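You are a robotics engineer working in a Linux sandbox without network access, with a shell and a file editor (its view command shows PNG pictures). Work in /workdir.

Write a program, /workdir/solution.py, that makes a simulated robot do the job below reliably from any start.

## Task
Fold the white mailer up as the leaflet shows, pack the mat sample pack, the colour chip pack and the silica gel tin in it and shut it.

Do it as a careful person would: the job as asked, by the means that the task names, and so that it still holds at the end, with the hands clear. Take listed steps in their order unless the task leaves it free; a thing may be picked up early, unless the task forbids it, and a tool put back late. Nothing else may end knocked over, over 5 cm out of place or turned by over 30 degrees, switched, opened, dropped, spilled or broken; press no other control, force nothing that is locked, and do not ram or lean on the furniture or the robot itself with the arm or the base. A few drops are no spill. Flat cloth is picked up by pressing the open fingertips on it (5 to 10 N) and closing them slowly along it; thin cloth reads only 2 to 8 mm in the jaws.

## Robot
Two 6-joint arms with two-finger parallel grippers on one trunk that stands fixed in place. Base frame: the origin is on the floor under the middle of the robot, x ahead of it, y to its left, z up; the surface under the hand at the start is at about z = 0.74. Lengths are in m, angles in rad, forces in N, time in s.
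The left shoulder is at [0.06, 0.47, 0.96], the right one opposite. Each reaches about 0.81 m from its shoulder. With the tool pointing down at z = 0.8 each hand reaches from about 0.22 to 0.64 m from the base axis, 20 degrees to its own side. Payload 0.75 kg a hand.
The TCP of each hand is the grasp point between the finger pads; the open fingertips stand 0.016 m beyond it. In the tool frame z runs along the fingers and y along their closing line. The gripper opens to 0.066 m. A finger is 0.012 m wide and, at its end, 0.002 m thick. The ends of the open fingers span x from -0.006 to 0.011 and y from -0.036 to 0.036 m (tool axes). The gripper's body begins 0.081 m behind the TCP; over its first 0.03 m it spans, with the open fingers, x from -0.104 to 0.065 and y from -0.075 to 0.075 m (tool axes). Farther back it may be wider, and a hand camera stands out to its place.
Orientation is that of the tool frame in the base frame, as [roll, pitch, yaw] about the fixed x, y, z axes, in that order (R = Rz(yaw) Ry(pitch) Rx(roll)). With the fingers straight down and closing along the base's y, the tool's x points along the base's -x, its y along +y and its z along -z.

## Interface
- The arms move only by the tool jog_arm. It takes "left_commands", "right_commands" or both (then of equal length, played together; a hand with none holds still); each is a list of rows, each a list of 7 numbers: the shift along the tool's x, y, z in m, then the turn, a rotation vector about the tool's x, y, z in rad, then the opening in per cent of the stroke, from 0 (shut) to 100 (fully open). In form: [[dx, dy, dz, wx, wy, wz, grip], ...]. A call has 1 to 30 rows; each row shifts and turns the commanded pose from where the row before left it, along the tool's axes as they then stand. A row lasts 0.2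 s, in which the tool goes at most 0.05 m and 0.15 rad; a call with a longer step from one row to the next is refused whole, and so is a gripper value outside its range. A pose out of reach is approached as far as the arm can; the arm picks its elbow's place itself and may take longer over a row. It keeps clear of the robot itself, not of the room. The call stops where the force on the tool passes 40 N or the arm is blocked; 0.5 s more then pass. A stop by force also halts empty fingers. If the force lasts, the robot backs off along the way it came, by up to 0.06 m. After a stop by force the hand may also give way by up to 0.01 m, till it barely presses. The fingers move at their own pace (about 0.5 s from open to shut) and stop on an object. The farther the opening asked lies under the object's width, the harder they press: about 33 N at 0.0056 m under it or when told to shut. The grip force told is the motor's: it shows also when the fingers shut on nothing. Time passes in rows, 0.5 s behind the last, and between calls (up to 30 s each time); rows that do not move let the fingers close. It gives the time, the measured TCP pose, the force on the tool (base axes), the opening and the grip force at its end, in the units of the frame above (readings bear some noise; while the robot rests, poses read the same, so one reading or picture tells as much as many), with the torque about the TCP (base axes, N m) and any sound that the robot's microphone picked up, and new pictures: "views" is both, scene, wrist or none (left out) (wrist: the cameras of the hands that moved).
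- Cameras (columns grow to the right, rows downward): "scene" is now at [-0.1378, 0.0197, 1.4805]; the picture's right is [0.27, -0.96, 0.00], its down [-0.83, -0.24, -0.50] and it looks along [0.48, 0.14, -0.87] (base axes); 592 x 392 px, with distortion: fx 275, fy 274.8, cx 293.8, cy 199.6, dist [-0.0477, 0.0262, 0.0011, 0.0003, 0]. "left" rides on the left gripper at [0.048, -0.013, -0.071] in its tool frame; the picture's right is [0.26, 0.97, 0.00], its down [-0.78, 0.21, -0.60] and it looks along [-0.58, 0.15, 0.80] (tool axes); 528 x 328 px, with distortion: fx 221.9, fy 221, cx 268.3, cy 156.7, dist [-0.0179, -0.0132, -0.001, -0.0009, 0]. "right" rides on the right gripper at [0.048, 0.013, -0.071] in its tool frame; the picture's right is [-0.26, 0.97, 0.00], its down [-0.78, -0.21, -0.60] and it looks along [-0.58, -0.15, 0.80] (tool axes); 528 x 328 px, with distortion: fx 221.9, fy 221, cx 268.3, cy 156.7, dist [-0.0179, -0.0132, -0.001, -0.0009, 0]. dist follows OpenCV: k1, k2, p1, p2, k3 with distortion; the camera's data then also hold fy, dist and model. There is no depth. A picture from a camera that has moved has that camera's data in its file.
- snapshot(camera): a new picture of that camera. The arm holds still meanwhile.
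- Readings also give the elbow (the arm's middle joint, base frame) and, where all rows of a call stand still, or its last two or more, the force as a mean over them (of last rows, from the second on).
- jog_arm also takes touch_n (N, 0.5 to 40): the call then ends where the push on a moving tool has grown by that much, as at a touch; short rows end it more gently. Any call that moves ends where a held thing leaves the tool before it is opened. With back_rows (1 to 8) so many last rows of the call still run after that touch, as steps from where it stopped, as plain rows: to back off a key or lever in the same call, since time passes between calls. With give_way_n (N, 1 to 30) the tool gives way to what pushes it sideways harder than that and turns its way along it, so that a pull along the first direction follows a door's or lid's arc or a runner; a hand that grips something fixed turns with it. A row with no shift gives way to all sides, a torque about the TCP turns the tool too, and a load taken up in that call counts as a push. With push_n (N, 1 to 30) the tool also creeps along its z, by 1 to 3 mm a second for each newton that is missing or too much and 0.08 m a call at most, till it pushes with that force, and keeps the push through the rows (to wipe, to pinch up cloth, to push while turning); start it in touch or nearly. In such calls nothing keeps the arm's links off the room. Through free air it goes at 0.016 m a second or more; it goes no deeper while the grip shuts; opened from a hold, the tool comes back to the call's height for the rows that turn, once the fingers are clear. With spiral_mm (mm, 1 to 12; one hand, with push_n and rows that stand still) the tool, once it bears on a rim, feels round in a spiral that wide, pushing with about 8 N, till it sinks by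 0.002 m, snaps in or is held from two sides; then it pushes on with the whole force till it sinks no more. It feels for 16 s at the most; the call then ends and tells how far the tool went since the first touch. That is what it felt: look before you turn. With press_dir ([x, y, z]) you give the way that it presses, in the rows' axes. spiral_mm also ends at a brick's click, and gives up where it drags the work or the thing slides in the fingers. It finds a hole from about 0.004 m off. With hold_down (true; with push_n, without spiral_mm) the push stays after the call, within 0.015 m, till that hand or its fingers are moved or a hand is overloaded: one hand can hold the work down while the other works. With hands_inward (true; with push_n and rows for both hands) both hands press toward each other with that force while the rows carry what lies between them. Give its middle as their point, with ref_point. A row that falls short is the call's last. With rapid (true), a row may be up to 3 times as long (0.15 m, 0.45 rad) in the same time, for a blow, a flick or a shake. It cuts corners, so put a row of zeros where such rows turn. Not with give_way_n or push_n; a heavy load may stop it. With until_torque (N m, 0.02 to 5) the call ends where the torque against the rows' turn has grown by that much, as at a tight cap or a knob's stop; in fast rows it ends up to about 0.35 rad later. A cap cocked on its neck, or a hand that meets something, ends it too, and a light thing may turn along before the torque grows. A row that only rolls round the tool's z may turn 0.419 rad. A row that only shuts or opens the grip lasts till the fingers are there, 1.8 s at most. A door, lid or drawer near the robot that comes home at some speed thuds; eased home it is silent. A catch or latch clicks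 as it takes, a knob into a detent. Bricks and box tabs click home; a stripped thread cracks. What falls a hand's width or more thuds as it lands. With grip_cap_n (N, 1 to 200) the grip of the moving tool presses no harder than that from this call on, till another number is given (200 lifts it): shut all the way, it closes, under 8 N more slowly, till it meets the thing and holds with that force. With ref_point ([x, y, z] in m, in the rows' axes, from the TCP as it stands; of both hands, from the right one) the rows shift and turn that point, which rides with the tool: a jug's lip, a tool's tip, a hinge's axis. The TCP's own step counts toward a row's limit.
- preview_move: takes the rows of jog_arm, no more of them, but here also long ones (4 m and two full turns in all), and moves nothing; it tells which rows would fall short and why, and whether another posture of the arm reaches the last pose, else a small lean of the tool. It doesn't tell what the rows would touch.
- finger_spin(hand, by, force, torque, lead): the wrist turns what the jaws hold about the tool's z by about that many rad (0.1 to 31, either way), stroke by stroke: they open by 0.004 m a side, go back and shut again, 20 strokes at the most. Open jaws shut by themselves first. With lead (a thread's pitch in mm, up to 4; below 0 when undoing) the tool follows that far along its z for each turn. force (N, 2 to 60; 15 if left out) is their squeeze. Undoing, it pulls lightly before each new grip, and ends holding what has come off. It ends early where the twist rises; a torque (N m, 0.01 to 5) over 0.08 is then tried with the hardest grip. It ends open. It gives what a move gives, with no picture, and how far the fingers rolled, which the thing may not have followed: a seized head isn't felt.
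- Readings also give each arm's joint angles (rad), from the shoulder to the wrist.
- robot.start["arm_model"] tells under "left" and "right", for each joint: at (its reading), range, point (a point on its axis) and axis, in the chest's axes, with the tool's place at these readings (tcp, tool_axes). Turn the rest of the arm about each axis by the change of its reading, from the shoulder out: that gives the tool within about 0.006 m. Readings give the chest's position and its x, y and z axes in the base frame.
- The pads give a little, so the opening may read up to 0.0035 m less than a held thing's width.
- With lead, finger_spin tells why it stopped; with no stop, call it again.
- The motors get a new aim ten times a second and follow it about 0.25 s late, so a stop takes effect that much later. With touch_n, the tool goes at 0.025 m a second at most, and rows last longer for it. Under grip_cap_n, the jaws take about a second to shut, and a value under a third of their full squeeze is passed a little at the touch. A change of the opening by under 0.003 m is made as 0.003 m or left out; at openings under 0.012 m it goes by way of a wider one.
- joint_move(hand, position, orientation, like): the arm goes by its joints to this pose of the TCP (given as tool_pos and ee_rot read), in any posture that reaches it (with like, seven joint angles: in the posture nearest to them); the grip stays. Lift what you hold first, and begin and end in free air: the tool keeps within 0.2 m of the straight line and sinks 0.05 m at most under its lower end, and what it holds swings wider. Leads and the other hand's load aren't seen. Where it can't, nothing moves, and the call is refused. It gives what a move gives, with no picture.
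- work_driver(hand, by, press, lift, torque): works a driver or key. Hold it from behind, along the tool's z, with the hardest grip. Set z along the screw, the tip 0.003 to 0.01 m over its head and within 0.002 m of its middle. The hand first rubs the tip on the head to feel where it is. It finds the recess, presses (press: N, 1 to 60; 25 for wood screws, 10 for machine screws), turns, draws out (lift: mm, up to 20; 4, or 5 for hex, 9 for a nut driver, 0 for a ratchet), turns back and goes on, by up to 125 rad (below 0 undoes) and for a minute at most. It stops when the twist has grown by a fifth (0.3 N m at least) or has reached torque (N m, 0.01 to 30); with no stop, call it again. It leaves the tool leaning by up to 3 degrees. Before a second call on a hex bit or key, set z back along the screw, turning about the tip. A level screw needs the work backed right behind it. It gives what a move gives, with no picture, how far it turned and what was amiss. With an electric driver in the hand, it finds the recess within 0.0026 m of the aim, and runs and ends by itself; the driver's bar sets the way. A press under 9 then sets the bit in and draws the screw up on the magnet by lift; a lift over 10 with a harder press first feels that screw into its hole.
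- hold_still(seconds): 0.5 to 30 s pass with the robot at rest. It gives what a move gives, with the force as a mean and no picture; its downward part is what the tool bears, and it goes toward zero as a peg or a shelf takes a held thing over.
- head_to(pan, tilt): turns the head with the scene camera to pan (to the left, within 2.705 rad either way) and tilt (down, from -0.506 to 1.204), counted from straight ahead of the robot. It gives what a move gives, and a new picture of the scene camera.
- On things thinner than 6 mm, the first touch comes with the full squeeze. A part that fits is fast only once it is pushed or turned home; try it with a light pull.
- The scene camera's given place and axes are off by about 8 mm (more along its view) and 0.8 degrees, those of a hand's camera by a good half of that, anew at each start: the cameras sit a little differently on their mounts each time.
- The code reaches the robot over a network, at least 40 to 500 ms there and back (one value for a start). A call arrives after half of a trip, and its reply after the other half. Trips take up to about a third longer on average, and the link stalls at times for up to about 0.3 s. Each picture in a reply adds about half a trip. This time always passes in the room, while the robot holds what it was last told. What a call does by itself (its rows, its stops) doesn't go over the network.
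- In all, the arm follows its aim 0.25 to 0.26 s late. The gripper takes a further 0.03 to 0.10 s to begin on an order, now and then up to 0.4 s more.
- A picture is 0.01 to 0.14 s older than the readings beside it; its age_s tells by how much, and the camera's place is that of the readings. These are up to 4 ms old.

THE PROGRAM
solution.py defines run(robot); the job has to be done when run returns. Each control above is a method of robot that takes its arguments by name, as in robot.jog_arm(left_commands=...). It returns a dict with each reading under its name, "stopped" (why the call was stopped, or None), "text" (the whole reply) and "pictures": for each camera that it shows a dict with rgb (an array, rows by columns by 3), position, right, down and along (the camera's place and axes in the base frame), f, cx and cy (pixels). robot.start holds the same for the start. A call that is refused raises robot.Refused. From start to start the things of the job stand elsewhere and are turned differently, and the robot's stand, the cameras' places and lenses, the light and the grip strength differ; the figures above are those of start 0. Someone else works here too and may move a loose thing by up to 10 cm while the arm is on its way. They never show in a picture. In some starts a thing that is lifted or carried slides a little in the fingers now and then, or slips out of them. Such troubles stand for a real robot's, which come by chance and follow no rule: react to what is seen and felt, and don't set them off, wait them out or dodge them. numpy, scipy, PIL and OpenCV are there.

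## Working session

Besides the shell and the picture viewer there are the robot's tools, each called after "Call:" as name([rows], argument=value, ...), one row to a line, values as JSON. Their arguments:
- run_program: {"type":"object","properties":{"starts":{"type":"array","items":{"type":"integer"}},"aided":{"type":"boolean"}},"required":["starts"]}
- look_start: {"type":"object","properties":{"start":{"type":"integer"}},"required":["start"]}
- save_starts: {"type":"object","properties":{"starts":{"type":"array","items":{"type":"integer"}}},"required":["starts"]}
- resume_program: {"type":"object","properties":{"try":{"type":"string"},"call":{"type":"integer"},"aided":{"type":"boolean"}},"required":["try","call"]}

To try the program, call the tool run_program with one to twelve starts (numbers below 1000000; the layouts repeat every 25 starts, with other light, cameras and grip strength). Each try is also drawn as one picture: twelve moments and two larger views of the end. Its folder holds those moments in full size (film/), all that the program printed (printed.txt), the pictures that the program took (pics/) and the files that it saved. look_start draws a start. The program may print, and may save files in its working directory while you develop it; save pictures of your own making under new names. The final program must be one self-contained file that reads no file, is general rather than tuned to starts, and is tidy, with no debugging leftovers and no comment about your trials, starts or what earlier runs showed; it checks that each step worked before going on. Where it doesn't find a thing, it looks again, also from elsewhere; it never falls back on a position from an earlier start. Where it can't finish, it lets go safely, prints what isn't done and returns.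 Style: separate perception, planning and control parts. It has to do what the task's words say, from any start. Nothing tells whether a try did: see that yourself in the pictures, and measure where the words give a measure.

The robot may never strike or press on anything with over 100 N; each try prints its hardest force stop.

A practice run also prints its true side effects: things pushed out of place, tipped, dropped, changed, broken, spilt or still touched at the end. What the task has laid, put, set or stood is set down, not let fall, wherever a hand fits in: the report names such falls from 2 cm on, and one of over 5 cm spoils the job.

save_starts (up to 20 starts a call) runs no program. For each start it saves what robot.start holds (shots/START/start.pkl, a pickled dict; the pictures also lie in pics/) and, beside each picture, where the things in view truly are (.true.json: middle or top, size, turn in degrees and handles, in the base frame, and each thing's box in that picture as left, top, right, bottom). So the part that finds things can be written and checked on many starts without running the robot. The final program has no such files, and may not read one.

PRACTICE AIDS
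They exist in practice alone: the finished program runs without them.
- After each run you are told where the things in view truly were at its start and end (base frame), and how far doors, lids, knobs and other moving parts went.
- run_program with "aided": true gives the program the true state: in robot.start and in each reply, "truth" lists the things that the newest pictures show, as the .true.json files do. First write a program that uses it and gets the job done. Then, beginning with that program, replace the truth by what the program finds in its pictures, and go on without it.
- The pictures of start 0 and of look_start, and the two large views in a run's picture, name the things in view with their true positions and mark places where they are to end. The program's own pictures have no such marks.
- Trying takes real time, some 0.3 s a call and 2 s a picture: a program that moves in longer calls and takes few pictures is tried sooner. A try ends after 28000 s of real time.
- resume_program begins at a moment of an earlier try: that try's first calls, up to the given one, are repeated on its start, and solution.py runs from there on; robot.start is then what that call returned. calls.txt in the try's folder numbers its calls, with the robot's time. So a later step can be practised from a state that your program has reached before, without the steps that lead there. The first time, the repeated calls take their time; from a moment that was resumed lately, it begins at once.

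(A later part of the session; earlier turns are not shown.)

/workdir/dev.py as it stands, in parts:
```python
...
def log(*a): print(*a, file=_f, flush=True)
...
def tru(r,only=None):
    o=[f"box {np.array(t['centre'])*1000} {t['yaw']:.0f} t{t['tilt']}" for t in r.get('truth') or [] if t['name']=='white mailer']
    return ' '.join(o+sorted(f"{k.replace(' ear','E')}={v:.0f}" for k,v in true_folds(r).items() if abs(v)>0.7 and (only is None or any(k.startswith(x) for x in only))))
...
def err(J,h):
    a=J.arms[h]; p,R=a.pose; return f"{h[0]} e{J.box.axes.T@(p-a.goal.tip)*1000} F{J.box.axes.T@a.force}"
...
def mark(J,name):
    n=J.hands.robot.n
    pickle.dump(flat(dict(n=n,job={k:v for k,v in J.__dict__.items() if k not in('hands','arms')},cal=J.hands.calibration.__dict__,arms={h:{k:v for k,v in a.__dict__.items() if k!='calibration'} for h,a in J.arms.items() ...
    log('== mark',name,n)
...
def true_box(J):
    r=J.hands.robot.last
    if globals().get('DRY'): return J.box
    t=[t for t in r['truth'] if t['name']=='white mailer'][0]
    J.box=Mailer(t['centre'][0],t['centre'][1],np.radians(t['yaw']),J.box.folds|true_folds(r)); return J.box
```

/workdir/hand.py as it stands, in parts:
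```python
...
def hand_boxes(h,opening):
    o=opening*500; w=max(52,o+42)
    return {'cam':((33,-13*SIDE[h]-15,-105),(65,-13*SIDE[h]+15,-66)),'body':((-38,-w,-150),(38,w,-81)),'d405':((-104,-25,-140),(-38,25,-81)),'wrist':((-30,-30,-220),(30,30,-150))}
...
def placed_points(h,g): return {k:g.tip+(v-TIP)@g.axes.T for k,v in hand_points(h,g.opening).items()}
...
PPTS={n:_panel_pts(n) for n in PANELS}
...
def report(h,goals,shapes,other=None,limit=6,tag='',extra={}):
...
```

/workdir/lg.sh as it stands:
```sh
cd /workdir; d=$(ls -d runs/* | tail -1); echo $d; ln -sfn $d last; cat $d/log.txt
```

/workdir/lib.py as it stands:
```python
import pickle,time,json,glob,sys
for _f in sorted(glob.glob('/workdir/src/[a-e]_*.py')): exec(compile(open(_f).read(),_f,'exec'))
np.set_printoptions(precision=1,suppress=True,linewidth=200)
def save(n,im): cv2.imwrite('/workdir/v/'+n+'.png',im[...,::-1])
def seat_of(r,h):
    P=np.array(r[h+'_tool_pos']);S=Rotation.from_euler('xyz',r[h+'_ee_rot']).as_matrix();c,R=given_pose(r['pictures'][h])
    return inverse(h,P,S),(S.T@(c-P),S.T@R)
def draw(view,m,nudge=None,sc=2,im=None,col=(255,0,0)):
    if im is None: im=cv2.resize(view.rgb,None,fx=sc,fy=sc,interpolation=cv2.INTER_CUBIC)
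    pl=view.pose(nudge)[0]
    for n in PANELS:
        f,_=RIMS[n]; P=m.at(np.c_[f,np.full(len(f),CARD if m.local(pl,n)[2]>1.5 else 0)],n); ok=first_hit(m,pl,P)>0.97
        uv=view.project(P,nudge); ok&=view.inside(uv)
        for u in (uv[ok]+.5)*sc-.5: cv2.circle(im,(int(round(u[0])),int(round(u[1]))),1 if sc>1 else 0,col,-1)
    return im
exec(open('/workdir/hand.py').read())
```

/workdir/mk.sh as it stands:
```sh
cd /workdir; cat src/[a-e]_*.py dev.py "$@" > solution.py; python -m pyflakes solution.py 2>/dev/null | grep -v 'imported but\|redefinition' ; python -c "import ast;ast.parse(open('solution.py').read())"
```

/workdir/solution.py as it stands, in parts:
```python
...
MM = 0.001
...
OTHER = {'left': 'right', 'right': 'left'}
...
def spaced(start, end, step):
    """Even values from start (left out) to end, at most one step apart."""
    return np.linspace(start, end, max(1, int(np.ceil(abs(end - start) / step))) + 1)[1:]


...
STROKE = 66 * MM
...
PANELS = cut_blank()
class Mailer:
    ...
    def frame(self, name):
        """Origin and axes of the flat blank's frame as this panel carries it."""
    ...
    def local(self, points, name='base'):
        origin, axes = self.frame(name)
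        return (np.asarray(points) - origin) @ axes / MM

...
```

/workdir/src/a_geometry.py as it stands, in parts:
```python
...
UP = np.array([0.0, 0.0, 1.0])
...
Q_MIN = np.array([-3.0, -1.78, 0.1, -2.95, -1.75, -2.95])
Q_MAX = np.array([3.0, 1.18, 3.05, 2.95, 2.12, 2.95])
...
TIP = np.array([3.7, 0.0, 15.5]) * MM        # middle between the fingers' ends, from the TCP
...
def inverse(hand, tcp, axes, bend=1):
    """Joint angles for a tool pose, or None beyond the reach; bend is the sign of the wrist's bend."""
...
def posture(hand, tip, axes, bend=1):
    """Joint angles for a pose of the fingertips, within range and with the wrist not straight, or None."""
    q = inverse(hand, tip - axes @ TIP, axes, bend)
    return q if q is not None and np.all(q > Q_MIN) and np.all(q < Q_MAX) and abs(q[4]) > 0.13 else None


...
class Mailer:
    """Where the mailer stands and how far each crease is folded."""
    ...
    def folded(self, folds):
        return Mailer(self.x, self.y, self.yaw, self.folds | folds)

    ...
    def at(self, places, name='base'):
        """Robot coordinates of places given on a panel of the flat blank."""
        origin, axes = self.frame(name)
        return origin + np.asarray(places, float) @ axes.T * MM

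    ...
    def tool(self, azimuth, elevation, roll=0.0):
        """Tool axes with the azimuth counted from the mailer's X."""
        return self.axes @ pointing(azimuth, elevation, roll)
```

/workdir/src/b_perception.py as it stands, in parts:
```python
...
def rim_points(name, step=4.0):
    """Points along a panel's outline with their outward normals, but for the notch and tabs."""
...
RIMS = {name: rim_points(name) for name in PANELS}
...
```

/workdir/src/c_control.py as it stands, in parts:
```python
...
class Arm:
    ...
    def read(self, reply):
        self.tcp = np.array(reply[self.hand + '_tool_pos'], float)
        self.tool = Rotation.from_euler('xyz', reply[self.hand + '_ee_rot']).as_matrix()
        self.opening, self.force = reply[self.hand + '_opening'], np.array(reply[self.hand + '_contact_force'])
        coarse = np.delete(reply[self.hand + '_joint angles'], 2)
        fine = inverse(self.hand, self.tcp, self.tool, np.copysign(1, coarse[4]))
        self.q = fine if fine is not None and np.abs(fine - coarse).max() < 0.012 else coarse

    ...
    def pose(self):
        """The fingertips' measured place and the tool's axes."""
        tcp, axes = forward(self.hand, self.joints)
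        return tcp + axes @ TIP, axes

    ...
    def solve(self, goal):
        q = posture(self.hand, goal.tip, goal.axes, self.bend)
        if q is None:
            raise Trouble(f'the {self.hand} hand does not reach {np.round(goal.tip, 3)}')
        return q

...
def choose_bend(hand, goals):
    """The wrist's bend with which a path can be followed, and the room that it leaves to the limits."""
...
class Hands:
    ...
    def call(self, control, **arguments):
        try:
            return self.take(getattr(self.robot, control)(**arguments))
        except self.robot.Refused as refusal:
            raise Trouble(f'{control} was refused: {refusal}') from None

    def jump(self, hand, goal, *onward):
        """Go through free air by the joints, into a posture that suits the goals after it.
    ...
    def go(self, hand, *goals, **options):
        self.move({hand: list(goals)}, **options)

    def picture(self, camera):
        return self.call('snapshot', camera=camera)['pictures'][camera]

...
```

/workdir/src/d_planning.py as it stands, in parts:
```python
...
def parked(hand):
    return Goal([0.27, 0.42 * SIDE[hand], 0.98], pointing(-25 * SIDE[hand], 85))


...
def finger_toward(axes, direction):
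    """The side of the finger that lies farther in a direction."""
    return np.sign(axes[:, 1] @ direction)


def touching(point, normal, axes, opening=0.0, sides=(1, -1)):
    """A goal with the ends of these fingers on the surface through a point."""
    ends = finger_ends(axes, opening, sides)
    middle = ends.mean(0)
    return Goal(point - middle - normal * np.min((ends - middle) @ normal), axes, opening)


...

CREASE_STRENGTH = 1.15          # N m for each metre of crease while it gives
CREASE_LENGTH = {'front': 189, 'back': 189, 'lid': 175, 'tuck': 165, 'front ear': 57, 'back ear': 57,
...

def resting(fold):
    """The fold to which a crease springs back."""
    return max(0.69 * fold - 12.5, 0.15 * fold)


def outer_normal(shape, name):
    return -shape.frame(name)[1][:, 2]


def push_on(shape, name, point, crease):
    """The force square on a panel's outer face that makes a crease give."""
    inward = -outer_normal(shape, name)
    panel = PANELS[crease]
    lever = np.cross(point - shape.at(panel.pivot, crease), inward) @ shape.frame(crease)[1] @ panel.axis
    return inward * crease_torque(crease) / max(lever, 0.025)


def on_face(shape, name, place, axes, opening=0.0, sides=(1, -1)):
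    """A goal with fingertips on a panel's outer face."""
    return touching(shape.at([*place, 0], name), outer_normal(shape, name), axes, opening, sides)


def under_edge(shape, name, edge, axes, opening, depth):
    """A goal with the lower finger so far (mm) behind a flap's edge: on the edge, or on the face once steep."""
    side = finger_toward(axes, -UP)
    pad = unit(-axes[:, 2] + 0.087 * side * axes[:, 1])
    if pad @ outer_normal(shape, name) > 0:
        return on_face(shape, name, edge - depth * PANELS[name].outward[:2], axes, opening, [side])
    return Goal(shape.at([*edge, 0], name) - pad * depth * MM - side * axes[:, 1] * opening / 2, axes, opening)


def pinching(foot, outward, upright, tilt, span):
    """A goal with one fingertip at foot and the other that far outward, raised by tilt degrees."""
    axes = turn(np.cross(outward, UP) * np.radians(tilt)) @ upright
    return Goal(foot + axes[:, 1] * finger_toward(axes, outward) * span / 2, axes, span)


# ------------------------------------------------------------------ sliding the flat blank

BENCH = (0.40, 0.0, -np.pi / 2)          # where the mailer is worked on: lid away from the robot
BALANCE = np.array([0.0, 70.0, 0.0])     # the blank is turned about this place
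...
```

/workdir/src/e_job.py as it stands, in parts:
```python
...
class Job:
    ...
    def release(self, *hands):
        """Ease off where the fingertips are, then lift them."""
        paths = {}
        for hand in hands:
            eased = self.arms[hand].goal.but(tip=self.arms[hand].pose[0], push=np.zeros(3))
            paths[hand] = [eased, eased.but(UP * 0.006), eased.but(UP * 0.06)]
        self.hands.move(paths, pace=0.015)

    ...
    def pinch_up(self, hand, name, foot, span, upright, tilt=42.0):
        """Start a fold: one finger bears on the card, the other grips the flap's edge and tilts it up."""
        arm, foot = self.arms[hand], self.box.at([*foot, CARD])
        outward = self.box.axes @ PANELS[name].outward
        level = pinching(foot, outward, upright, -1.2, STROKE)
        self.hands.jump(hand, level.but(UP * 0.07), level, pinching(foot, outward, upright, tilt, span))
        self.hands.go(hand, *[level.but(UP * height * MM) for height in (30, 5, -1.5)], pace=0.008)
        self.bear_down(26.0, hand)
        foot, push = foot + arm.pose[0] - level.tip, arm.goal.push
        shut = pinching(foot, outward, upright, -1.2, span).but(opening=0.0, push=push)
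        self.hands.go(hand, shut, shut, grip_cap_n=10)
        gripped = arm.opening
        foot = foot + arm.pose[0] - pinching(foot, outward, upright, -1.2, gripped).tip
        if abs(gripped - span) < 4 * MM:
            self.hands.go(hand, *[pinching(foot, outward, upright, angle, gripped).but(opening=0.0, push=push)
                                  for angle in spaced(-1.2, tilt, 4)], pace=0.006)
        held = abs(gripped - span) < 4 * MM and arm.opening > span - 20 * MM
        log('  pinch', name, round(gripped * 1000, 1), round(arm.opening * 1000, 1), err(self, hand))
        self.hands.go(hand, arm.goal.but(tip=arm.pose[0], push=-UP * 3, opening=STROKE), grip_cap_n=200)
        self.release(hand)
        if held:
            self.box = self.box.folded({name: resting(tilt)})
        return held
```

Call:
resume_program(try="025_start7", call=78, aided=true)

```text
start 7: the program ran to its end; ended at 641 s after 49 calls; force stops 0; side effects: sm box is still touched; picture: runs/027_start7/film.png
truly, at the start (base frame, m): white mailer middle [0.354, 0.041, 0.741], turned -92.0 degrees; mat sample pack middle [0.621, -0.254, 0.748], turned 118.0 degrees; white mailer inside top [0.358, 0.041, 0.743], turned -92.0 degrees; colour chip pack middle [0.417, 0.331, 0.748], turned -97.0 degrees; silica gel tin middle [0.554, 0.305, 0.748], turned -56.0 degrees; white mailer left inner wall middle [0.36, 0.237, 0.741], turned to 0.0 degrees (shut 90.0, open 0.0); white mailer right front ear middle [0.269, -0.075, 0.741], turned to -0.0 degrees (shut 90.0, open 0.0); white mailer right outer wall middle [0.351, -0.088, 0.741], turned to -0.0 degrees (shut 90.0, open 0.0); white mailer left wall top middle [0.359, 0.204, 0.741], turned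 to 0.0 degrees (shut 90.0, open 0.0); white mailer right wall top middle [0.35, -0.122, 0.741], turned to 0.0 degrees (shut 90.0, open 0.0); white mailer right inner wall middle [0.349, -0.155, 0.741], turned to 0.0 degrees (shut 90.0, open 0.0); white mailer front wall middle [0.272, 0.043, 0.741], turned to -0.0 degrees (shut 90.0, open 0.0); white mailer left back ear middle [0.439, 0.156, 0.741], turned to 0.0 degrees (shut 90.0, open 0.0); white mailer left outer wall middle [0.358, 0.17, 0.741], turned to -0.0 degrees (shut 90.0, open 0.0); white mailer left lid wing middle [0.522, 0.145, 0.741], turned to 0.0 degrees (shut 90.0, open 0.0); white mailer right back ear middle [0.433, -0.079, 0.741], turned to 0.0 degrees (shut 90.0, open 0.0)
truly, at the end (base frame, m): white mailer middle [0.392, 0.008, 0.741], turned -95.0 degrees; mat sample pack middle [0.621, -0.254, 0.748], turned 118.0 degrees; white mailer inside top [0.396, 0.008, 0.743], turned -95.0 degrees; colour chip pack middle [0.417, 0.331, 0.748], turned -97.0 degrees; silica gel tin middle [0.554, 0.305, 0.748], turned -56.0 degrees; white mailer front wall middle [0.337, 0.013, 0.772], turned to 84.9 degrees (shut 90.0, open 0.0); white mailer back wall middle [0.475, 0.001, 0.741], turned to 0.0 degrees (shut 90.0, open 0.0); white mailer left outer wall middle [0.403, 0.137, 0.742], turned to 0.0 degrees (shut 90.0, open 0.0); white mailer right front ear middle [0.325, -0.104, 0.77], turned to -6.0 degrees (shut 90.0, open 0.0); white mailer left front ear middle [0.344, 0.13, 0.77], turned to -6.0 degrees (shut 90.0, open 0.0); white mailer left wall top middle [0.406, 0.17, 0.742], turned to 0.1 degrees (shut 90.0, open 0.0); white mailer right outer wall middle [0.381, -0.12, 0.742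], turned to 0.0 degrees (shut 90.0, open 0.0); white mailer left inner wall middle [0.408, 0.204, 0.742], turned to -0.0 degrees (shut 90.0, open 0.0); white mailer left lid wing middle [0.565, 0.103, 0.742], turned to 0.5 degrees (shut 90.0, open 0.0); white mailer lid middle [0.556, -0.006, 0.742], turned to -0.0 degrees (shut 90.0, open 0.0); white mailer right wall top middle [0.378, -0.154, 0.742], turned to -0.0 degrees (shut 90.0, open 0.0)
truly, parts that move: white mailer left inner wall turns from 90 (shut) to 0 (open) degrees: 0 at the start, 0 to 0.1 on the way, -0 at the end; white mailer right front ear turns from 90 (shut) to 0 (open) degrees: -0 at the start, -17.4 to -0 on the way, -6 at the end; white mailer right outer wall turns from 90 (shut) to 0 (open) degrees: -0 at the start, -0 to 0.2 on the way, 0 at the end; white mailer left wall top turns from 90 (shut) to 0 (open) degrees: 0 at the start, 0 to 0.2 on the way, 0.1 at the end; white mailer right wall top turns from 90 (shut) to 0 (open) degrees: 0 at the start, 0 to 0 on the way, -0 at the end; white mailer right inner wall turns from 90 (shut) to 0 (open) degrees: 0 at the start, 0 to 0 on the way, 0 at the end; white mailer front wall turns from 90 (shut) to 0 (open) degrees: -0 at the start, -0 to 142.5 on the way, 84.9 at the end; white mailer left back ear turns from 90 (shut) to 0 (open) degrees: 0 at the start, 0 to 1.2 on the way, 1.1 at the end
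```

```bash
cd /workdir && sh lg.sh | cut -c1-150
```

```text
runs/027_start7
66 r e[ 0.6 -2.3 -3. ] F[ 0.5 -2.3 -4.8] box [390.   7. 742.] -96 t0 front=63
to 112 30 r e[ 0.2  0.6 -2.1] F[ 2.7 -2.5  1. ] box [391.   7. 741.] -95 t0 front=110
   back r e[-1.7  0.1  2.3] F[-1.3  1.1  1.7] box [391.   7. 741.] -95 t0 front=65
to 112 30 r e[-0.   2.8 -0.2] F[ 1.2 -2.7  1.7] box [391.   7. 741.] -95 t0 front=112
   back r e[-1.3  0.7  1.6] F[-1.3 -0.2  1.5] box [391.   7. 741.] -95 t0 front=66
to 112 90 r e[-0.3  4.2 -0.7] F[-0.1 -1.6  2.6] box [391.   7. 741.] -95 t0 front=113
   back r e[-1.2  0.6  1.3] F[-0.9  0.8  1.7] box [391.   7. 741.] -95 t0 front=66
to 135 30 r e[-0.3  3.5 -0.9] F[ 1.  -2.5  1.6] box [391.   7. 741.] -95 t0 front=134
   back r e[-0.9 -0.7 -1.2] F[-7.   2.1 -2.4] box [391.   7. 741.] -95 t0 front=80
to 135 90 r e[-0.1  4.3 -1.7] F[ 1.2 -2.1  2.6] box [392.   8. 741.] -95 t0 front=135 frontE+=-2 frontE-=-2
   back r e[-1.5 -0.7  1.2] F[-6.8  1.4 -1.8] box [392.   8. 741.] -95 t0 front=80 frontE+=-1 frontE-=-1
to 150 60 r e[-2.3  0.4  2.5] F[ 2.1 -2.7  7.6] box [392.   8. 741.] -95 t0 front=142 frontE+=-17 frontE-=-17
   back r e[-1.5 -0.8 -1.6] F[-6.   2.1 -1.4] box [392.   8. 741.] -95 t0 front=85 frontE+=-6 frontE-=-6
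   120 s later r e[-2.6 -0.8  6.9] F[ 0.8  0.3 -0.2] box [392.   8. 741.] -95 t0 front=85 frontE+=-6 frontE-=-6
calls 127 time 232
```

```bash
cd /workdir && nproc
cat > search.py <<'E'
# orientation search along a stroke; use after exec(lib.py)
from multiprocessing import Pool
def cloud(shape,name,extra=None):
    P=[];own=[]
    for n,p in PPTS.items():
        k=len(rim_points(n,2.0)[0]); q=np.vstack([p[:-k][::3],p[-k:][::2]]); P.append(shape.at(q,n)); own+=[n==name]*len(q)
    if extra is not None: P.append(extra); own+=[False]*len(extra)
    return np.vstack(P),np.array(own)
def fast_clear(h,g,P,own):
    p=((P-g.tip)@g.axes+TIP)*1000; o=g.opening*500; c=99
    for k,(lo,hi) in hand_boxes(h,g.opening).items():
        d=np.maximum(np.array(lo)-p,p-np.array(hi)); c=min(c,np.min(np.linalg.norm(np.maximum(d,0),axis=1)+np.minimum(d.max(1),0))-1.5)
        cs=g.tip+(np.array(np.meshgrid(*zip(lo,hi))).reshape(3,-1).T/1000-TIP)@g.axes.T
        c=min(c,(cs[:,2].min()-.743)*1000,np.min(np.maximum(cs[:,0]-0.215,cs[:,2]-0.835))*1000)
    b=15.5-p[:,2]; y=np.abs(p[:,1])-o
    d=np.stack([-b,b-97,(np.maximum(-1.8-.343*b,-36)-p[:,0])*.95,(p[:,0]-np.minimum(9.2+.21*b,27))*.98,.085*b-y,(y-np.minimum(2.4+.41*b,42))*.92],1)
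    d=np.linalg.norm(np.maximum(d,0),axis=1)+np.minimum(d.max(1),0)-1.5
    return min(c,np.min(np.where(own,np.where(b>20,d*4+6,99),d*1.5)))
def _one(i):
    h,mk,shape,name,O,bend,extra=_JOB[i]; P,own=cloud(shape,name,extra); out=[]
    for o in O:
        g=mk(shape.tool(*o)); q=posture(h,g.tip,g.axes,bend)
        if q is None or abs(q[4])<0.28 or q[2]<0.35 or min(np.min(q-Q_MIN),np.min(Q_MAX-q))<0.15: continue
        c=fast_clear(h,g,P,own)
        if c>-12: out.append((o,q,c))
    return out
def search(h,steps,azs,els,rolls,extra=None,want=16,bends=(1,-1),smooth=1.0):
    """steps: (label,make_goal(axes),shape,panel)"""
    global _JOB
    O=[(a,e,r) for a in azs for e in els for r in rolls]
    for bend in bends:
        _JOB=[(h,mk,s,n,O,bend,extra) for _,mk,s,n in steps]
        with Pool() as p: C=p.map(_one,range(len(steps)))
        if not all(C): print('bend',bend,'none at',[s[0] for s,c in zip(steps,C) if not c]); continue
        cost=None;back=[]
        for i,c in enumerate(C):
            pen=np.array([max(0,want-x[2])**2/20 for x in c]); Q=np.array([np.r_[x[1],np.radians(x[0])*1.0] for x in c])
            if cost is None: cost=pen
            else:
                D=((Q[:,None]-Qp[None])**2).sum(2)*4*smooth+cost[None]; back.append(D.argmin(1)); cost=D.min(1)+pen
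            Qp=Q
        j=[cost.argmin()]
        for b in back[::-1]: j.append(b[j[-1]])
        print('bend',bend,'cost %.1f'%cost.min(),' | '.join(f'{s[0]}: {tuple(int(v) for v in c[k][0])} c{c[k][2]:.0f} q5 {c[k][1][4]:.1f}' for s,c,k in zip(steps,C,j[::-1])))
E
cat > t.py <<'E'
exec(open('lib.py').read()); exec(open('search.py').read())
B=Mailer(0.39,0,-np.pi/2,{'front':85,'back':85,'inner+':22,'inner-':22})
hold=touching(B.at([-55,0,3]),UP,B.tool(-10,55,-90)); X=np.vstack(list(placed_points('left',hold).values()))[::3]
t=time.time()
for name,y,base in (('front ear+',-68,{}),('back ear+',68,{'front ear+':86})):
    steps=[]
    for f in (-5,25,55,85,120,150):
        S=B.folded(base|{name:f}); steps.append((f,(lambda S:lambda A:on_face(S,name,(128,y),A))(S),S,name))
    print(name); search('right',steps,range(100,261,10),range(30,81,7),range(-180,180,45),X)
print(time.time()-t)
E
python t.py
```

```text
2
front ear+
bend 1 cost 12.1 -5: (160, 30, 45) c7 q5 0.9 | 25: (160, 37, 45) c18 q5 0.7 | 55: (160, 44, 45) c22 q5 0.5 | 85: (160, 44, 45) c18 q5 0.5 | 120: (170, 37, 90) c19 q5 0.7 | 150: (180, 30, 90) c11 q5 0.8
bend -1 cost 10.4 -5: (150, 37, -45) c9 q5 -0.7 | 25: (150, 44, -45) c18 q5 -0.5 | 55: (160, 51, -90) c17 q5 -0.3 | 85: (170, 44, -90) c25 q5 -0.5 | 120: (180, 37, -90) c21 q5 -0.7 | 150: (190, 37, -90) c12 q5 -0.8
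back ear+
bend 1 cost 16.6 -5: (210, 44, 135) c9 q5 1.2 | 25: (200, 44, 90) c15 q5 1.0 | 55: (180, 37, 90) c12 q5 0.8 | 85: (170, 37, 90) c12 q5 0.7 | 120: (160, 37, 90) c13 q5 0.6 | 150: (160, 30, 90) c9 q5 0.7
bend -1 cost 16.6 -5: (210, 37, 45) c8 q5 -1.3 | 25: (190, 37, 90) c14 q5 -0.9 | 55: (170, 44, 90) c17 q5 -0.6 | 85: (160, 44, 90) c16 q5 -0.5 | 120: (160, 37, 90) c13 q5 -0.6 | 150: (160, 30, 90) c9 q5 -0.7
28.13293194770813
```

```bash
cd /workdir && python - <<'E'
s=open('/workdir/src/d_planning.py').read()
a=s.index("def resting"); b=s.index("def outer_normal")
s=s[:a]+'''def resting(fold):
    """The fold to which a crease springs back after it was held there."""
    return 0.595 * fold


'''+s[b:]
b=s.index("# ------------------------------------------------------------------ sliding")
s=s[:b]+'''def blend(*keys, step=7.0):
    """Rows of numbers that lead through the key rows, their first number in small steps."""
    keys = np.array(keys, float)
    return np.vstack([keys[:1]] + [a + share * (b - a) for a, b in zip(keys, keys[1:])
                                   for share in spaced(0, 1, step / max(abs(b[0] - a[0]), 1e-6))[:, None]])


def sided(box, s, azimuth, elevation, roll):
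    """Tool axes for work on the + side, or their mirror image for the - side."""
    return box.tool(90 + s * (azimuth - 90), elevation, s * roll)


class Stroke:
    """A fingertip's way while it bends a crease: goals with the folds that they are to bring about."""

    def __init__(self, hand, crease, away):
        self.hand, self.crease, self.away = hand, crease, away
        self.folds, self.goals = [], []

    def add(self, shape, name, goal, crease=None, squeeze=0.0):
        """Append a goal; its push grows over the first degrees to what makes the crease give."""
        self.folds.append(shape.folds[self.crease])
        share = min(1.0, (self.folds[-1] - self.folds[0]) / 25)
        along = shape.frame(name)[1] @ PANELS[name].outward
        self.goals.append(goal.but(push=0.85 * share * push_on(shape, name, goal.tip, crease or self.crease)
                                   - squeeze * along))

    def way_in(self):
        first = self.goals[0].but(push=np.zeros(3))
        return [first.but(self.away + UP * 0.07), first.but(self.away + UP * 0.015), first.but(self.away), first]

    def way_back(self):
        """Back along the way until the flap has sprung back."""
        rest = resting(self.folds[-1])
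        return [goal.but(push=goal.push * np.clip((fold - rest) / (self.folds[-1] - rest), 0, 1))
                for fold, goal in zip(self.folds[::-1], self.goals[::-1]) if fold > rest - 22][1::2]


def front_stroke(box):
    stroke, axes = Stroke('right', 'front', box.axes @ [0, -0.008, 0]), box.tool(90, 72, -90)
    for fold, squeeze in blend((box.folds['front'], 3), (45, 3), (55, 0), (149, 0)):
        shape = box.folded({'front': fold})
        stroke.add(shape, 'front', under_edge(shape, 'front', np.array([40, -112.7]), axes, 0.03, 12), None, squeeze)
    return stroke


def lid_stroke(box):
    """Raise the back wall by the side of the tuck flap, far from its crease."""
    stroke = Stroke('right', 'back', box.axes @ [0.04, 0.004, -0.008])
    for fold, gap, azimuth in blend((box.folds['back'], 19, 170), (60, 14, 178), (100, 1, 185), (128, 0, 185)):
        shape = box.folded({'back': fold})
        goal = on_face(shape, 'tuck', (62, 234), box.tool(azimuth, 32, 90))
        stroke.add(shape, 'tuck', goal.but(outer_normal(shape, 'tuck') * gap * MM))
    return stroke


def back_stroke(box):
    stroke = Stroke('right', 'back', box.axes @ [0.012, 0.012, 0])
    for fold, azimuth, elevation in blend((box.folds['back'] - 4, 218, 32), (110, 205, 36), (148, 190, 40)):
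        shape = box.folded({'back': fold})
        stroke.add(shape, 'back', on_face(shape, 'back', (70, 105), box.tool(azimuth, elevation, 90)))
    return stroke


def ear_stroke(box, wall, s):
    name, y = wall + ' ear' + MARK[s], {'front': -1, 'back': 1}[wall]
    keys = {'front': ((-14, 152, 40), (55, 160, 42), (95, 168, 40), (150, 190, 36)),
            'back': ((-14, 208, 42), (25, 200, 42), (55, 180, 38), (120, 160, 37), (150, 158, 33))}[wall]
    stroke = Stroke(HAND_AT[s], name, box.axes @ [0.03 * s, 0.005 * y, 0])
    for fold, azimuth, elevation in blend(*keys, step=9):
        shape = box.folded({name: fold})
        stroke.add(shape, name, on_face(shape, name, (128 * s, 68 * y), sided(box, s, azimuth, elevation, 90)))
    return stroke


def side_stroke(box, s):
    """Roll a side wall up and over, and then down between the fingers."""
    outer, top, inner = (name + MARK[s] for name in ('outer', 'top', 'inner'))
    stroke, bent = Stroke(HAND_AT[s], outer, box.axes @ [0.008 * s, 0, 0]), box.folds[inner]
    for _, *folds, depth, elevation, opening in blend(
            (0, 0, 0, bent, 12, 62, 24), (35, 25, 2, bent + 10, 14, 62, 24), (100, 90, 5, bent + 10, 20, 62, 24),
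            (150, 90, 52, bent + 16, 20, 75, 10), (180, 90, 76, bent + 18, 16, 89, 0)):
        shape = box.folded(dict(zip((outer, top, inner), folds)))
        goal = under_edge(shape, inner, np.array([224.7 * s, -12]), sided(box, s, 180, elevation, 90),
                          opening * MM, depth)
        stroke.add(shape, inner, goal, outer if folds[0] < 90 else top)
    axes = sided(box, s, 180, 90, 90)
    for _, *folds, share in blend((0, 90, 76, bent + 18, 0.1), (8, 90, 82, bent + 20, 1.0), (22, 90, 90, bent + 26, 1.0),
                                  (55, 90, 90, 82, 1.0)):
        shape = box.folded(dict(zip((outer, top, inner), folds)))
        sides, place = [finger_toward(axes, -s * box.axes[:, 0])], (209 * s, -12)
        gap = 103 - s * box.local(shape.at([*place, 0], inner))[0]
        stroke.add(shape, inner, on_face(shape, inner, place, axes, share * gap * MM, sides), inner)
    return stroke


'''+s[b:]
s=s.replace("CREASE_STRENGTH = 1.15 ","MARK, HAND_AT = {1: '+', -1: '-'}, {1: 'right', -1: 'left'}\nCREASE_STRENGTH = 1.15 ")
s=s.replace("BENCH = (0.40,","BENCH = (0.39,")
open('/workdir/src/d_planning.py','w').write(s)
s=open('/workdir/src/e_job.py').read()
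a=s.index("        held = abs(gripped")
s=s[:a]+'''        held = abs(gripped - span) < 4 * MM and arm.opening > span - 20 * MM
        if held:
            self.hands.wait(6)
        log('  pinch', name, round(gripped * 1000, 1), round(arm.opening * 1000, 1), err(self, hand))
        widening = arm.goal.axes[:, 1] * finger_toward(arm.goal.axes, outward) * (STROKE - arm.opening) / 2
        self.hands.go(hand, arm.goal.but(tip=arm.pose[0] + widening, push=-UP * 3, opening=STROKE), grip_cap_n=200)
        self.release(hand)
        if held:
            self.box = self.box.folded({name: 0.5 * tilt})
        return held

    def start_stroke(self, stroke):
        way_in = stroke.way_in()
        self.hands.jump(stroke.hand, *way_in, *stroke.goals)
        self.hands.go(stroke.hand, *way_in, pace=0.01)
        self.hands.go(stroke.hand, *stroke.goals, pace=0.008)

    def overbend(self, stroke, seconds, leave):
        """Bend a crease well past its place and hold it there, so that it stays near its place."""
        self.start_stroke(stroke)
        self.hands.wait(seconds)
        see(self, stroke.hand, 'held ' + stroke.crease)
        back = stroke.way_back()
        self.hands.go(stroke.hand, *back, *[back[-1].but(self.box.axes @ shift * MM) for shift in leave], pace=0.015)
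        self.box = self.box.folded({stroke.crease: resting(min(stroke.folds[-1], 143))})
'''
open('/workdir/src/e_job.py','w').write(s)
s=open('/workdir/src/c_control.py').read()
s=s.replace("    def picture(self","    def wait(self, seconds):\n        self.call('hold_still', seconds=seconds)\n\n    def picture(self")
open('/workdir/src/c_control.py','w').write(s)
E
cat >> dev.py <<'E'
def see(J,h,tag,only=None): J.hands.picture('scene'); log(tag,err(J,h),tru(J.hands.robot.last,only))
def look_true(J): J.hands.picture('scene'); return true_box(J)
E
cat > dry.py <<'E'
# dry run of solution.py's exp with a perfect robot: python dry.py
import os,sys,pickle; os.makedirs('/tmp/dry',exist_ok=True); os.chdir('/tmp/dry')
G={}; exec(compile(open('/workdir/solution.py').read(),'solution.py','exec'),G); exec(open('/workdir/hand.py').read(),G); np=G['np']
class Fake:
    class Refused(Exception): pass
    def __init__(s): s.d=pickle.load(open('/workdir/shots/7/start.pkl','rb')); s.d['text']=''; s.start=s.d
    def __getattr__(s,n): return lambda **k: dict(s.d,pictures={} if n in('jog_arm','joint_move') else s.d['pictures'])
H=G['Hands']; om=H.move; A=G['Arm']; oro=A.row_to; trace=[]; JOB=[]
oi=G['Job'].__init__
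def init(s,r): oi(s,r); JOB.append(s)
G['Job'].__init__=init
Go=G['Goal']; ob=Go.but; Go.shape=None
def but(s,*a,**k):
    g=ob(s,*a,**k)
    if np.linalg.norm(g.tip-s.tip)<0.0005 or 'push' in k: g.shape=s.shape
    return g
Go.but=but
oa=G['Stroke'].add
def add(s,shape,*a,**k): oa(s,shape,*a,**k); s.goals[-1].shape=shape
G['Stroke'].add=add
obt=G['between']
def between(a,b,t):
    g=obt(a,b,t)
    if b.shape is not None: g.shape=b.shape if a.shape is None else b.shape.folded({k:a.shape.folds[k]*(1-t)+v*t for k,v in b.shape.folds.items()})
    return g
G['between']=between
def row_to(s,g): trace.append((s.hand,g,s.solve(g))); return oro(s,g)
A.row_to=row_to
def move(s,paths,*a,**k):
    trace.clear(); cur={h:x.goal for h,x in s.arms.items()}; om(s,paths,*a,**k)
    T={h:[t for t in trace if t[0]==h] for h in paths}; n=len(next(iter(T.values()))); W={}; last=None
    for i in list(range(0,n,2))+[n-1]:
        for h in T: cur[h]=T[h][i][1]
        last=next((cur[h].shape for h in T if cur[h].shape is not None),last and last.folded({k:min(v,max(JOB[0].box.folds[k],0.6*v)) for k,v in last.folds.items()}) if False else None)
        shape=last or JOB[0].box
        for h in cur:
            if cur[h] is None: continue
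            for key,d in G['clearance'](h,cur[h],shape).items():
                if d<{'tip':-3,'fing':1}.get(key[0],6) and d<W.get((h[0],)+key,(99,))[0]: W[(h[0],)+key]=(round(d),i)
        d,kk=G['hand_gap'](cur['left'],cur['right'])
        if d<15 and d<W.get(('gap',),(99,))[0]: W['gap',]=(d,i)
    q=np.array([t[2] for t in trace]); room=min(np.min(q-G['Q_MIN']),np.min(G['Q_MAX']-q),np.abs(q[:,4]).min())
    if W or room<0.2:
        f=sys._getframe(1); f=f.f_back if f.f_code.co_name=='go' else f
        print(f' call {s.robot.n} {f.f_code.co_name}:{f.f_lineno} n{n} room {room:.2f}',' '.join(f"{'/'.join(k)}:{d}@{i}" for k,(d,i) in sorted(W.items(),key=lambda t:t[1])[:7]))
H.move=move
A.pose=property(lambda s:(s.goal.tip,s.goal.axes) if s.goal else (np.zeros(3),np.eye(3)))
orr=A.read
def read(s,r): orr(s,r); s.opening=0.0633 if s.goal and s.goal.opening==0 else s.goal.opening if s.goal else 0.066
A.read=read
G['DRY']=True; G['err']=lambda J,h:''; G['log']=lambda *a: print(*a) if len(sys.argv)>1 or 'Trace' in str(a) or 'rror' in str(a) or 'Trouble' in str(a) else None; G['run'](Fake())
E
python - <<'E'
s=open('/workdir/src/e_job.py').read()
s=s.replace("shut = pinching(foot, outward, upright, -1.2, span).but(opening=0.0, push=push)","shut = pinching(foot, outward, upright, -1.2, span).but(opening=0.0, push=push)")
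open('/workdir/src/e_job.py','w').write(s)
E
cat > exp.py <<'E'
RESUME='018_start7/mark_bench.pkl'
def pinches(J):
    H=J.hands
    for hand,name,foot,up,tilt in (('right','front',(50,-49.2),0,42),('right','back',(108,47.1),0,52),('right','inner+',(161.3,0),90,42),('left','inner-',(-161.3,0),90,42)):
        if hand=='left': H.jump('right',parked('right'))
        B=J.box; ok=J.pinch_up(hand,name,foot,0.0634,B.tool(up,90,0),tilt); see(J,hand,f'{name} {ok}'); true_box(J)
    mark(J,'pinched')
def walls(J):
    H=J.hands; B=look_true(J)
    J.hold('left',(-45,20),B.tool(-25,48,-90))
    J.overbend(front_stroke(J.box),20,[(0,-5,60)]); see(J,'right','front'); J.release('left'); B=look_true(J); mark(J,'front')
    J.hold('left',(-120,-12),B.tool(0,50,-90))
    J.overbend(lid_stroke(J.box),8,[(60,10,0)]); see(J,'right','lid'); true_box(J)
    J.overbend(back_stroke(J.box),20,[(20,15,0),(70,20,30)]); see(J,'right','back'); J.release('left'); B=look_true(J); mark(J,'back')
def ears(J,s):
    H=J.hands; B=J.box; h=HAND_AT[s]
    J.hold(OTHER[h],(-45*s,-15),sided(B,s,0,65,90))
    for wall in ('front','back'):
        J.overbend(ear_stroke(J.box,wall,s),15,[(50*s,0,30),(60*s,0,80)]); see(J,h,wall+' ear'); true_box(J)
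    mark(J,'ears'+MARK[s])
def roll(J,s):
    H=J.hands; B=J.box; h=HAND_AT[s]
    S=side_stroke(B,s); J.start_stroke(S); see(J,h,'rolled')
def exp(J):
    pinches(J); walls(J); ears(J,1); roll(J,1)
E
sh mk.sh exp.py; python dry.py
```

```text
 call 62 pinch_up:1065 n11 room 0.20 r/body/deck:5@10
 call 63 bear_down:1050 n4 room 0.20 r/body/deck:5@0
 call 64 bear_down:1050 n4 room 0.20 r/body/deck:5@0
 call 66 pinch_up:1073 n22 room 0.07 
 call 68 pinch_up:1080 n6 room 0.07 
 call 69 release:1045 n6 room 0.07 
^^^^^^^^^^^^^^^^^^^^^^^^^^^^^^^^^^^^^^^^^^
                          for angle in spaced(-1.2, tilt, 4)], pace=0.006)
                          ^^^^^^^^^^^^^^^^^^^^^^^^^^^^^^^^^^^^^^^^^^^^^^^^
  File "solution.py", line 722, in go
    self.move({hand: list(goals)}, **options)
    ~~~~~~~~~^^^^^^^^^^^^^^^^^^^^^^^^^^^^^^^^
  File "/workdir/dry.py", line 30, in move
    trace.clear(); cur={h:x.goal for h,x in s.arms.items()}; om(s,paths,*a,**k)
                                                             ~~^^^^^^^^^^^^^^^^
  File "solution.py", line 709, in move
    postures = [self.arms[hand].aim] + [self.arms[hand].solve(goal) for goal in goals]
                                        ~~~~~~~~~~~~~~~~~~~~~^^^^^^
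  File "solution.py", line 616, in solve
    raise Trouble(f'the {self.hand} hand does not reach {np.round(goal.tip, 3)}')
Trouble: the right hand does not reach [ 0.5 -0.1  0.8]
```

```bash
cd /workdir && cat > t.py <<'E'
exec(open('lib.py').read())
np.set_printoptions(precision=2)
B=Mailer(0.39,0,-np.pi/2)
for hand,name,foot,ups,tilt in (('right','front',(75,-49.2),(0,180),42),('right','back',(108,47.1),(0,180),52),('right','inner+',(161.3,0),(90,270),42)):
  for up in ups:
    out=B.axes@PANELS[name].outward; G=[pinching(B.at([*foot,3]),out,B.tool(up,90,0),t,0.063) for t in np.linspace(-1,tilt,5)]
    print(name,up,choose_bend(hand,G),inverse(hand,G[0].tip-G[0].axes@TIP,G[0].axes),inverse(hand,G[-1].tip-G[-1].axes@TIP,G[-1].axes)); report(hand,G,[B.folded({'front':20*(name!='front'),name:max(t,0)}) for t in np.linspace(-1,tilt,5)])
E
python t.py
```

```text
front 0 (1, np.float64(0.12216238395491386)) [ 1.01  0.68  1.6  -0.02  0.84  2.59] [0.77 1.06 0.96 0.49 1.68 2.25]
 bend 1 room 0.12 n 5 tip/base:-1.5@4
front 180 (1, np.float64(0.0994954344802429)) [ 1.02  0.7   1.57 -0.02  0.86 -0.54] [ 0.78  1.08  0.92  0.5   1.7  -0.87]
 bend 1 room 0.10 n 5 tip/base:-1.5@4
back 0 (1, -1.0) [0.72 0.94 1.09 0.01 1.13 2.28] [ 1.01  0.74  1.77 -1.53  0.73 -2.42]
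 bend 1 room -1.00 n 5 fing/outer+:4.9@4 fing/base:5.2@4
back 180 (1, np.float64(0.22580434265377003)) [ 0.73  0.96  1.05  0.01  1.15 -0.85] [ 1.02  0.75  1.74 -1.51  0.74  0.69]
 bend 1 room 0.23 n 5 fing/outer+:4.9@4 fing/base:5.2@4
inner+ 90 (1, np.float64(0.1876762567960727)) [0.69 0.61 1.75 0.02 0.77 0.67] [ 0.91  0.99  1.1  -0.42  1.66  1.01]
 bend 1 room 0.19 n 5 tip/outer+:-1.5@4 tip/top+:-1.5@4
inner+ 270 (1, np.float64(0.2036379806461276)) [ 0.7   0.6   1.78  0.02  0.75 -2.46] [ 0.92  0.98  1.13 -0.42  1.65 -2.12]
 bend 1 room 0.20 n 5 tip/outer+:-1.5@4 tip/top+:-1.5@4
```

```bash
cd /workdir && sed -i "s/(50,-49.2),0,42/(70,-49.2),180,42/; s/(108,47.1),0,52/(108,47.1),180,52/" exp.py && sed -i 's/if W or room<0.2/if W or room<0.09/' dry.py && sh mk.sh exp.py; python dry.py
```

```text
 call 62 pinch_up:1065 n11 room 0.45 r/body/deck:4@10
 call 63 bear_down:1050 n4 room 0.45 r/body/deck:4@3
 call 64 bear_down:1050 n4 room 0.45 r/body/deck:4@3
 call 78 pinch_up:1080 n6 room 0.41 r/tip/outer+:-3@0
 call 108 start_stroke:1089 n10 room 0.44 r/fing/deck:-9@8 r/body/deck:-6@8
 call 109 start_stroke:1090 n21 room 0.39 r/body/deck:-6@0 r/fing/deck:-6@0
 call 121 start_stroke:1089 n14 room 0.16 r/fing/tuck:-7@13
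 call 123 start_stroke:1090 n46 room 0.16 r/fing/tuck:-7@6 l/body/wing-:2@34
 call 126 overbend:1098 n22 room 0.51 r/fing/tuck:-4@16 l/body/wing-:2@2
 call 129 start_stroke:1089 n11 room 0.09 r/cam/wing+:-4@10 r/body/wing+:-4@10 r/fing/wing+:-3@10 r/fing/lid:-1@10
 call 130 start_stroke:1090 n13 room 0.10 r/body/wing+:-4@0 r/cam/wing+:-4@2 r/fing/wing+:-3@0 r/fing/lid:-1@0 l/body/wing-:2@6
 call 133 overbend:1098 n12 room 0.15 r/cam/wing+:-3@4 l/fing/wing-:-1@0 l/body/wing-:2@2
 call 142 start_stroke:1089 n13 room 0.47 r/body/deck:-24@8 r/cam/deck:-11@8 r/fing/front ear+:-6@12 r/tip/front ear+:-4@12 r/wrist/deck:4@8
 call 143 start_stroke:1090 n21 room 0.47 r/body/deck:-18@0 r/d405/wing+:-9@20 r/cam/deck:-7@0 r/fing/front ear+:-6@0 r/tip/front ear+:-4@0 r/wrist/deck:4@0
 call 146 overbend:1098 n16 room 0.48 r/d405/wing+:-5@0
 call 149 start_stroke:1089 n13 room 0.29 r/fing/back ear+:-4@12
 call 150 start_stroke:1090 n26 room 0.29 r/fing/back ear+:-4@0
 call 158 start_stroke:1090 n56 room 0.40 r/d405/tuck:-26@48 r/d405/lid:-26@50 r/d405/wing+:-26@52 r/tip/inner+:-5@46
```

```bash
cd /workdir && python - <<'E'
s=open('/workdir/src/d_planning.py').read()
a=s.index("def on_face"); b=s.index("def pinching")
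s=s[:a]+'''def on_face(shape, name, place, axes, opening=0.0, sides=(1, -1)):
    """A goal with fingertips behind a place on a panel's outer face, and the fingers just touching the panel."""
    normal = outer_normal(shape, name)
    goal = touching(shape.at([*place, 0], name), normal, axes, opening, sides)
    rim = (shape.at(np.c_[RIMS[name][0], np.zeros(len(RIMS[name][0]))], name) - goal.tip) @ axes / MM
    gap, half = 0.0, opening / 2 / MM
    for side in sides:
        faces = np.array([[0, 0, 1], [-1, 0, 0.34], [1, 0, 0.21], [0, side, 0.41], [0, -side, -0.085]])
        depths = [0, 5.5, 5.5, half + 2.6, -half] - rim @ faces.T
        rates = faces @ (normal @ axes) + 1e-9
        leaving = np.min(np.where(rates < 0, -depths / rates, np.inf), 1)
        entering = np.max(np.where(rates > 0, -depths / rates, -np.inf), 1)
        gap = np.max(leaving[entering < leaving], initial=gap)
    return goal.but(normal * gap * MM)


'''+s[b:]
s=s.replace("BENCH = (0.39,","BENCH = (0.40,")
open('/workdir/src/d_planning.py','w').write(s)
E
cat > t.py <<'E'
exec(open('lib.py').read()); exec(open('search.py').read())
B=Mailer(0.40,0,-np.pi/2,{'front':85,'back':0,'inner+':22,'inner-':22})
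def pts(h,g): return np.vstack(list(placed_points(h,g).values()))[::3]
def st(B,crease,name,place,folds,**k):
    return [(f,(lambda S:lambda A:on_face(S,name,place,A,**k))(B.folded({crease:f})),B.folded({crease:f}),name) for f in folds]
print('holder back')
for pl in ((-125,-15),(-140,-10)):
    search('left',[(f,lambda A:touching(B.at([*pl,3]),UP,A),B.folded({'back':f}),'outer-') for f in (100,125,146)],range(-30,31,10),range(30,61,5),range(-180,180,45),smooth=1000)
X=pts('left',touching(B.at([-135,-12,3]),UP,B.tool(0,42,-90)))
print('lid'); search('right',st(B,'back','tuck',(64,234),(26,60,95,128)),range(130,221,10),range(11,54,7),range(-180,180,45),X)
print('back'); search('right',st(B,'back','back',(78,105),(68,100,125,148)),range(170,251,10),range(18,54,7),range(-180,180,45),X)
B=B.folded({'back':85}); X=pts('left',touching(B.at([-45,-15,3]),UP,B.tool(0,65,90)))
print('front ear'); search('right',st(B,'front ear+','front ear+',(128,-68),(-10,25,60,100,150)),range(130,221,10),range(30,74,7),range(-180,180,45),X)
print('back ear'); search('right',st(B.folded({'front ear+':86}),'back ear+','back ear+',(128,68),(-10,25,60,100,150)),range(130,231,10),range(30,74,7),range(-180,180,45),X)
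E
python t.py
```

```text
holder back
bend 1 cost 1.6 100: (0, 45, -90) c15 q5 0.7 | 125: (0, 45, -90) c15 q5 0.7 | 146: (0, 45, -90) c11 q5 0.7
bend -1 cost 1.6 100: (0, 45, -90) c15 q5 -0.7 | 125: (0, 45, -90) c15 q5 -0.7 | 146: (0, 45, -90) c11 q5 -0.7
bend 1 cost 0.9 100: (0, 55, 90) c14 q5 0.5 | 125: (0, 55, 90) c13 q5 0.5 | 146: (0, 55, 90) c14 q5 0.5
bend -1 cost 0.9 100: (0, 55, 90) c14 q5 -0.5 | 125: (0, 55, 90) c13 q5 -0.5 | 146: (0, 55, 90) c14 q5 -0.5
lid
bend 1 none at [26]
bend -1 none at [26]
back
bend 1 cost 46.0 68: (200, 32, 135) c-6 q5 1.2 | 100: (210, 32, 135) c4 q5 1.3 | 125: (220, 39, 135) c4 q5 1.4 | 148: (220, 39, 135) c4 q5 1.3
bend -1 cost 47.9 68: (190, 18, -90) c-7 q5 -1.2 | 100: (220, 46, -135) c4 q5 -1.4 | 125: (220, 39, -135) c8 q5 -1.4 | 148: (230, 46, -135) c9 q5 -1.4
front ear
bend 1 cost 8.1 -10: (170, 30, 90) c6 q5 0.9 | 25: (170, 37, 90) c15 q5 0.7 | 60: (170, 44, 90) c24 q5 0.6 | 100: (170, 37, 90) c16 q5 0.7 | 150: (180, 30, 90) c11 q5 0.8
bend -1 cost 8.0 -10: (150, 44, 135) c12 q5 -0.5 | 25: (150, 44, 135) c14 q5 -0.5 | 60: (160, 44, 90) c24 q5 -0.5 | 100: (170, 37, 90) c16 q5 -0.7 | 150: (180, 30, 90) c11 q5 -0.8
back ear
bend 1 cost 12.8 -10: (190, 44, 90) c6 q5 0.9 | 25: (190, 37, 90) c14 q5 1.0 | 60: (170, 44, 90) c17 q5 0.6 | 100: (160, 37, 90) c15 q5 0.6 | 150: (160, 30, 90) c9 q5 0.7
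bend -1 cost 12.8 -10: (190, 44, 90) c6 q5 -0.9 | 25: (190, 37, 90) c14 q5 -1.0 | 60: (170, 44, 90) c17 q5 -0.6 | 100: (160, 37, 90) c15 q5 -0.6 | 150: (160, 30, 90) c9 q5 -0.7/workdir/src/a_geometry.py:105: RuntimeWarning: invalid value encountered in scalar divide
  cosine = (upper ** 2 + far ** 2 - FOREARM ** 2) / (2 * upper * far)
/workdir/src/a_geometry.py:105: RuntimeWarning: invalid value encountered in scalar divide
  cosine = (upper ** 2 + far ** 2 - FOREARM ** 2) / (2 * upper * far)
```

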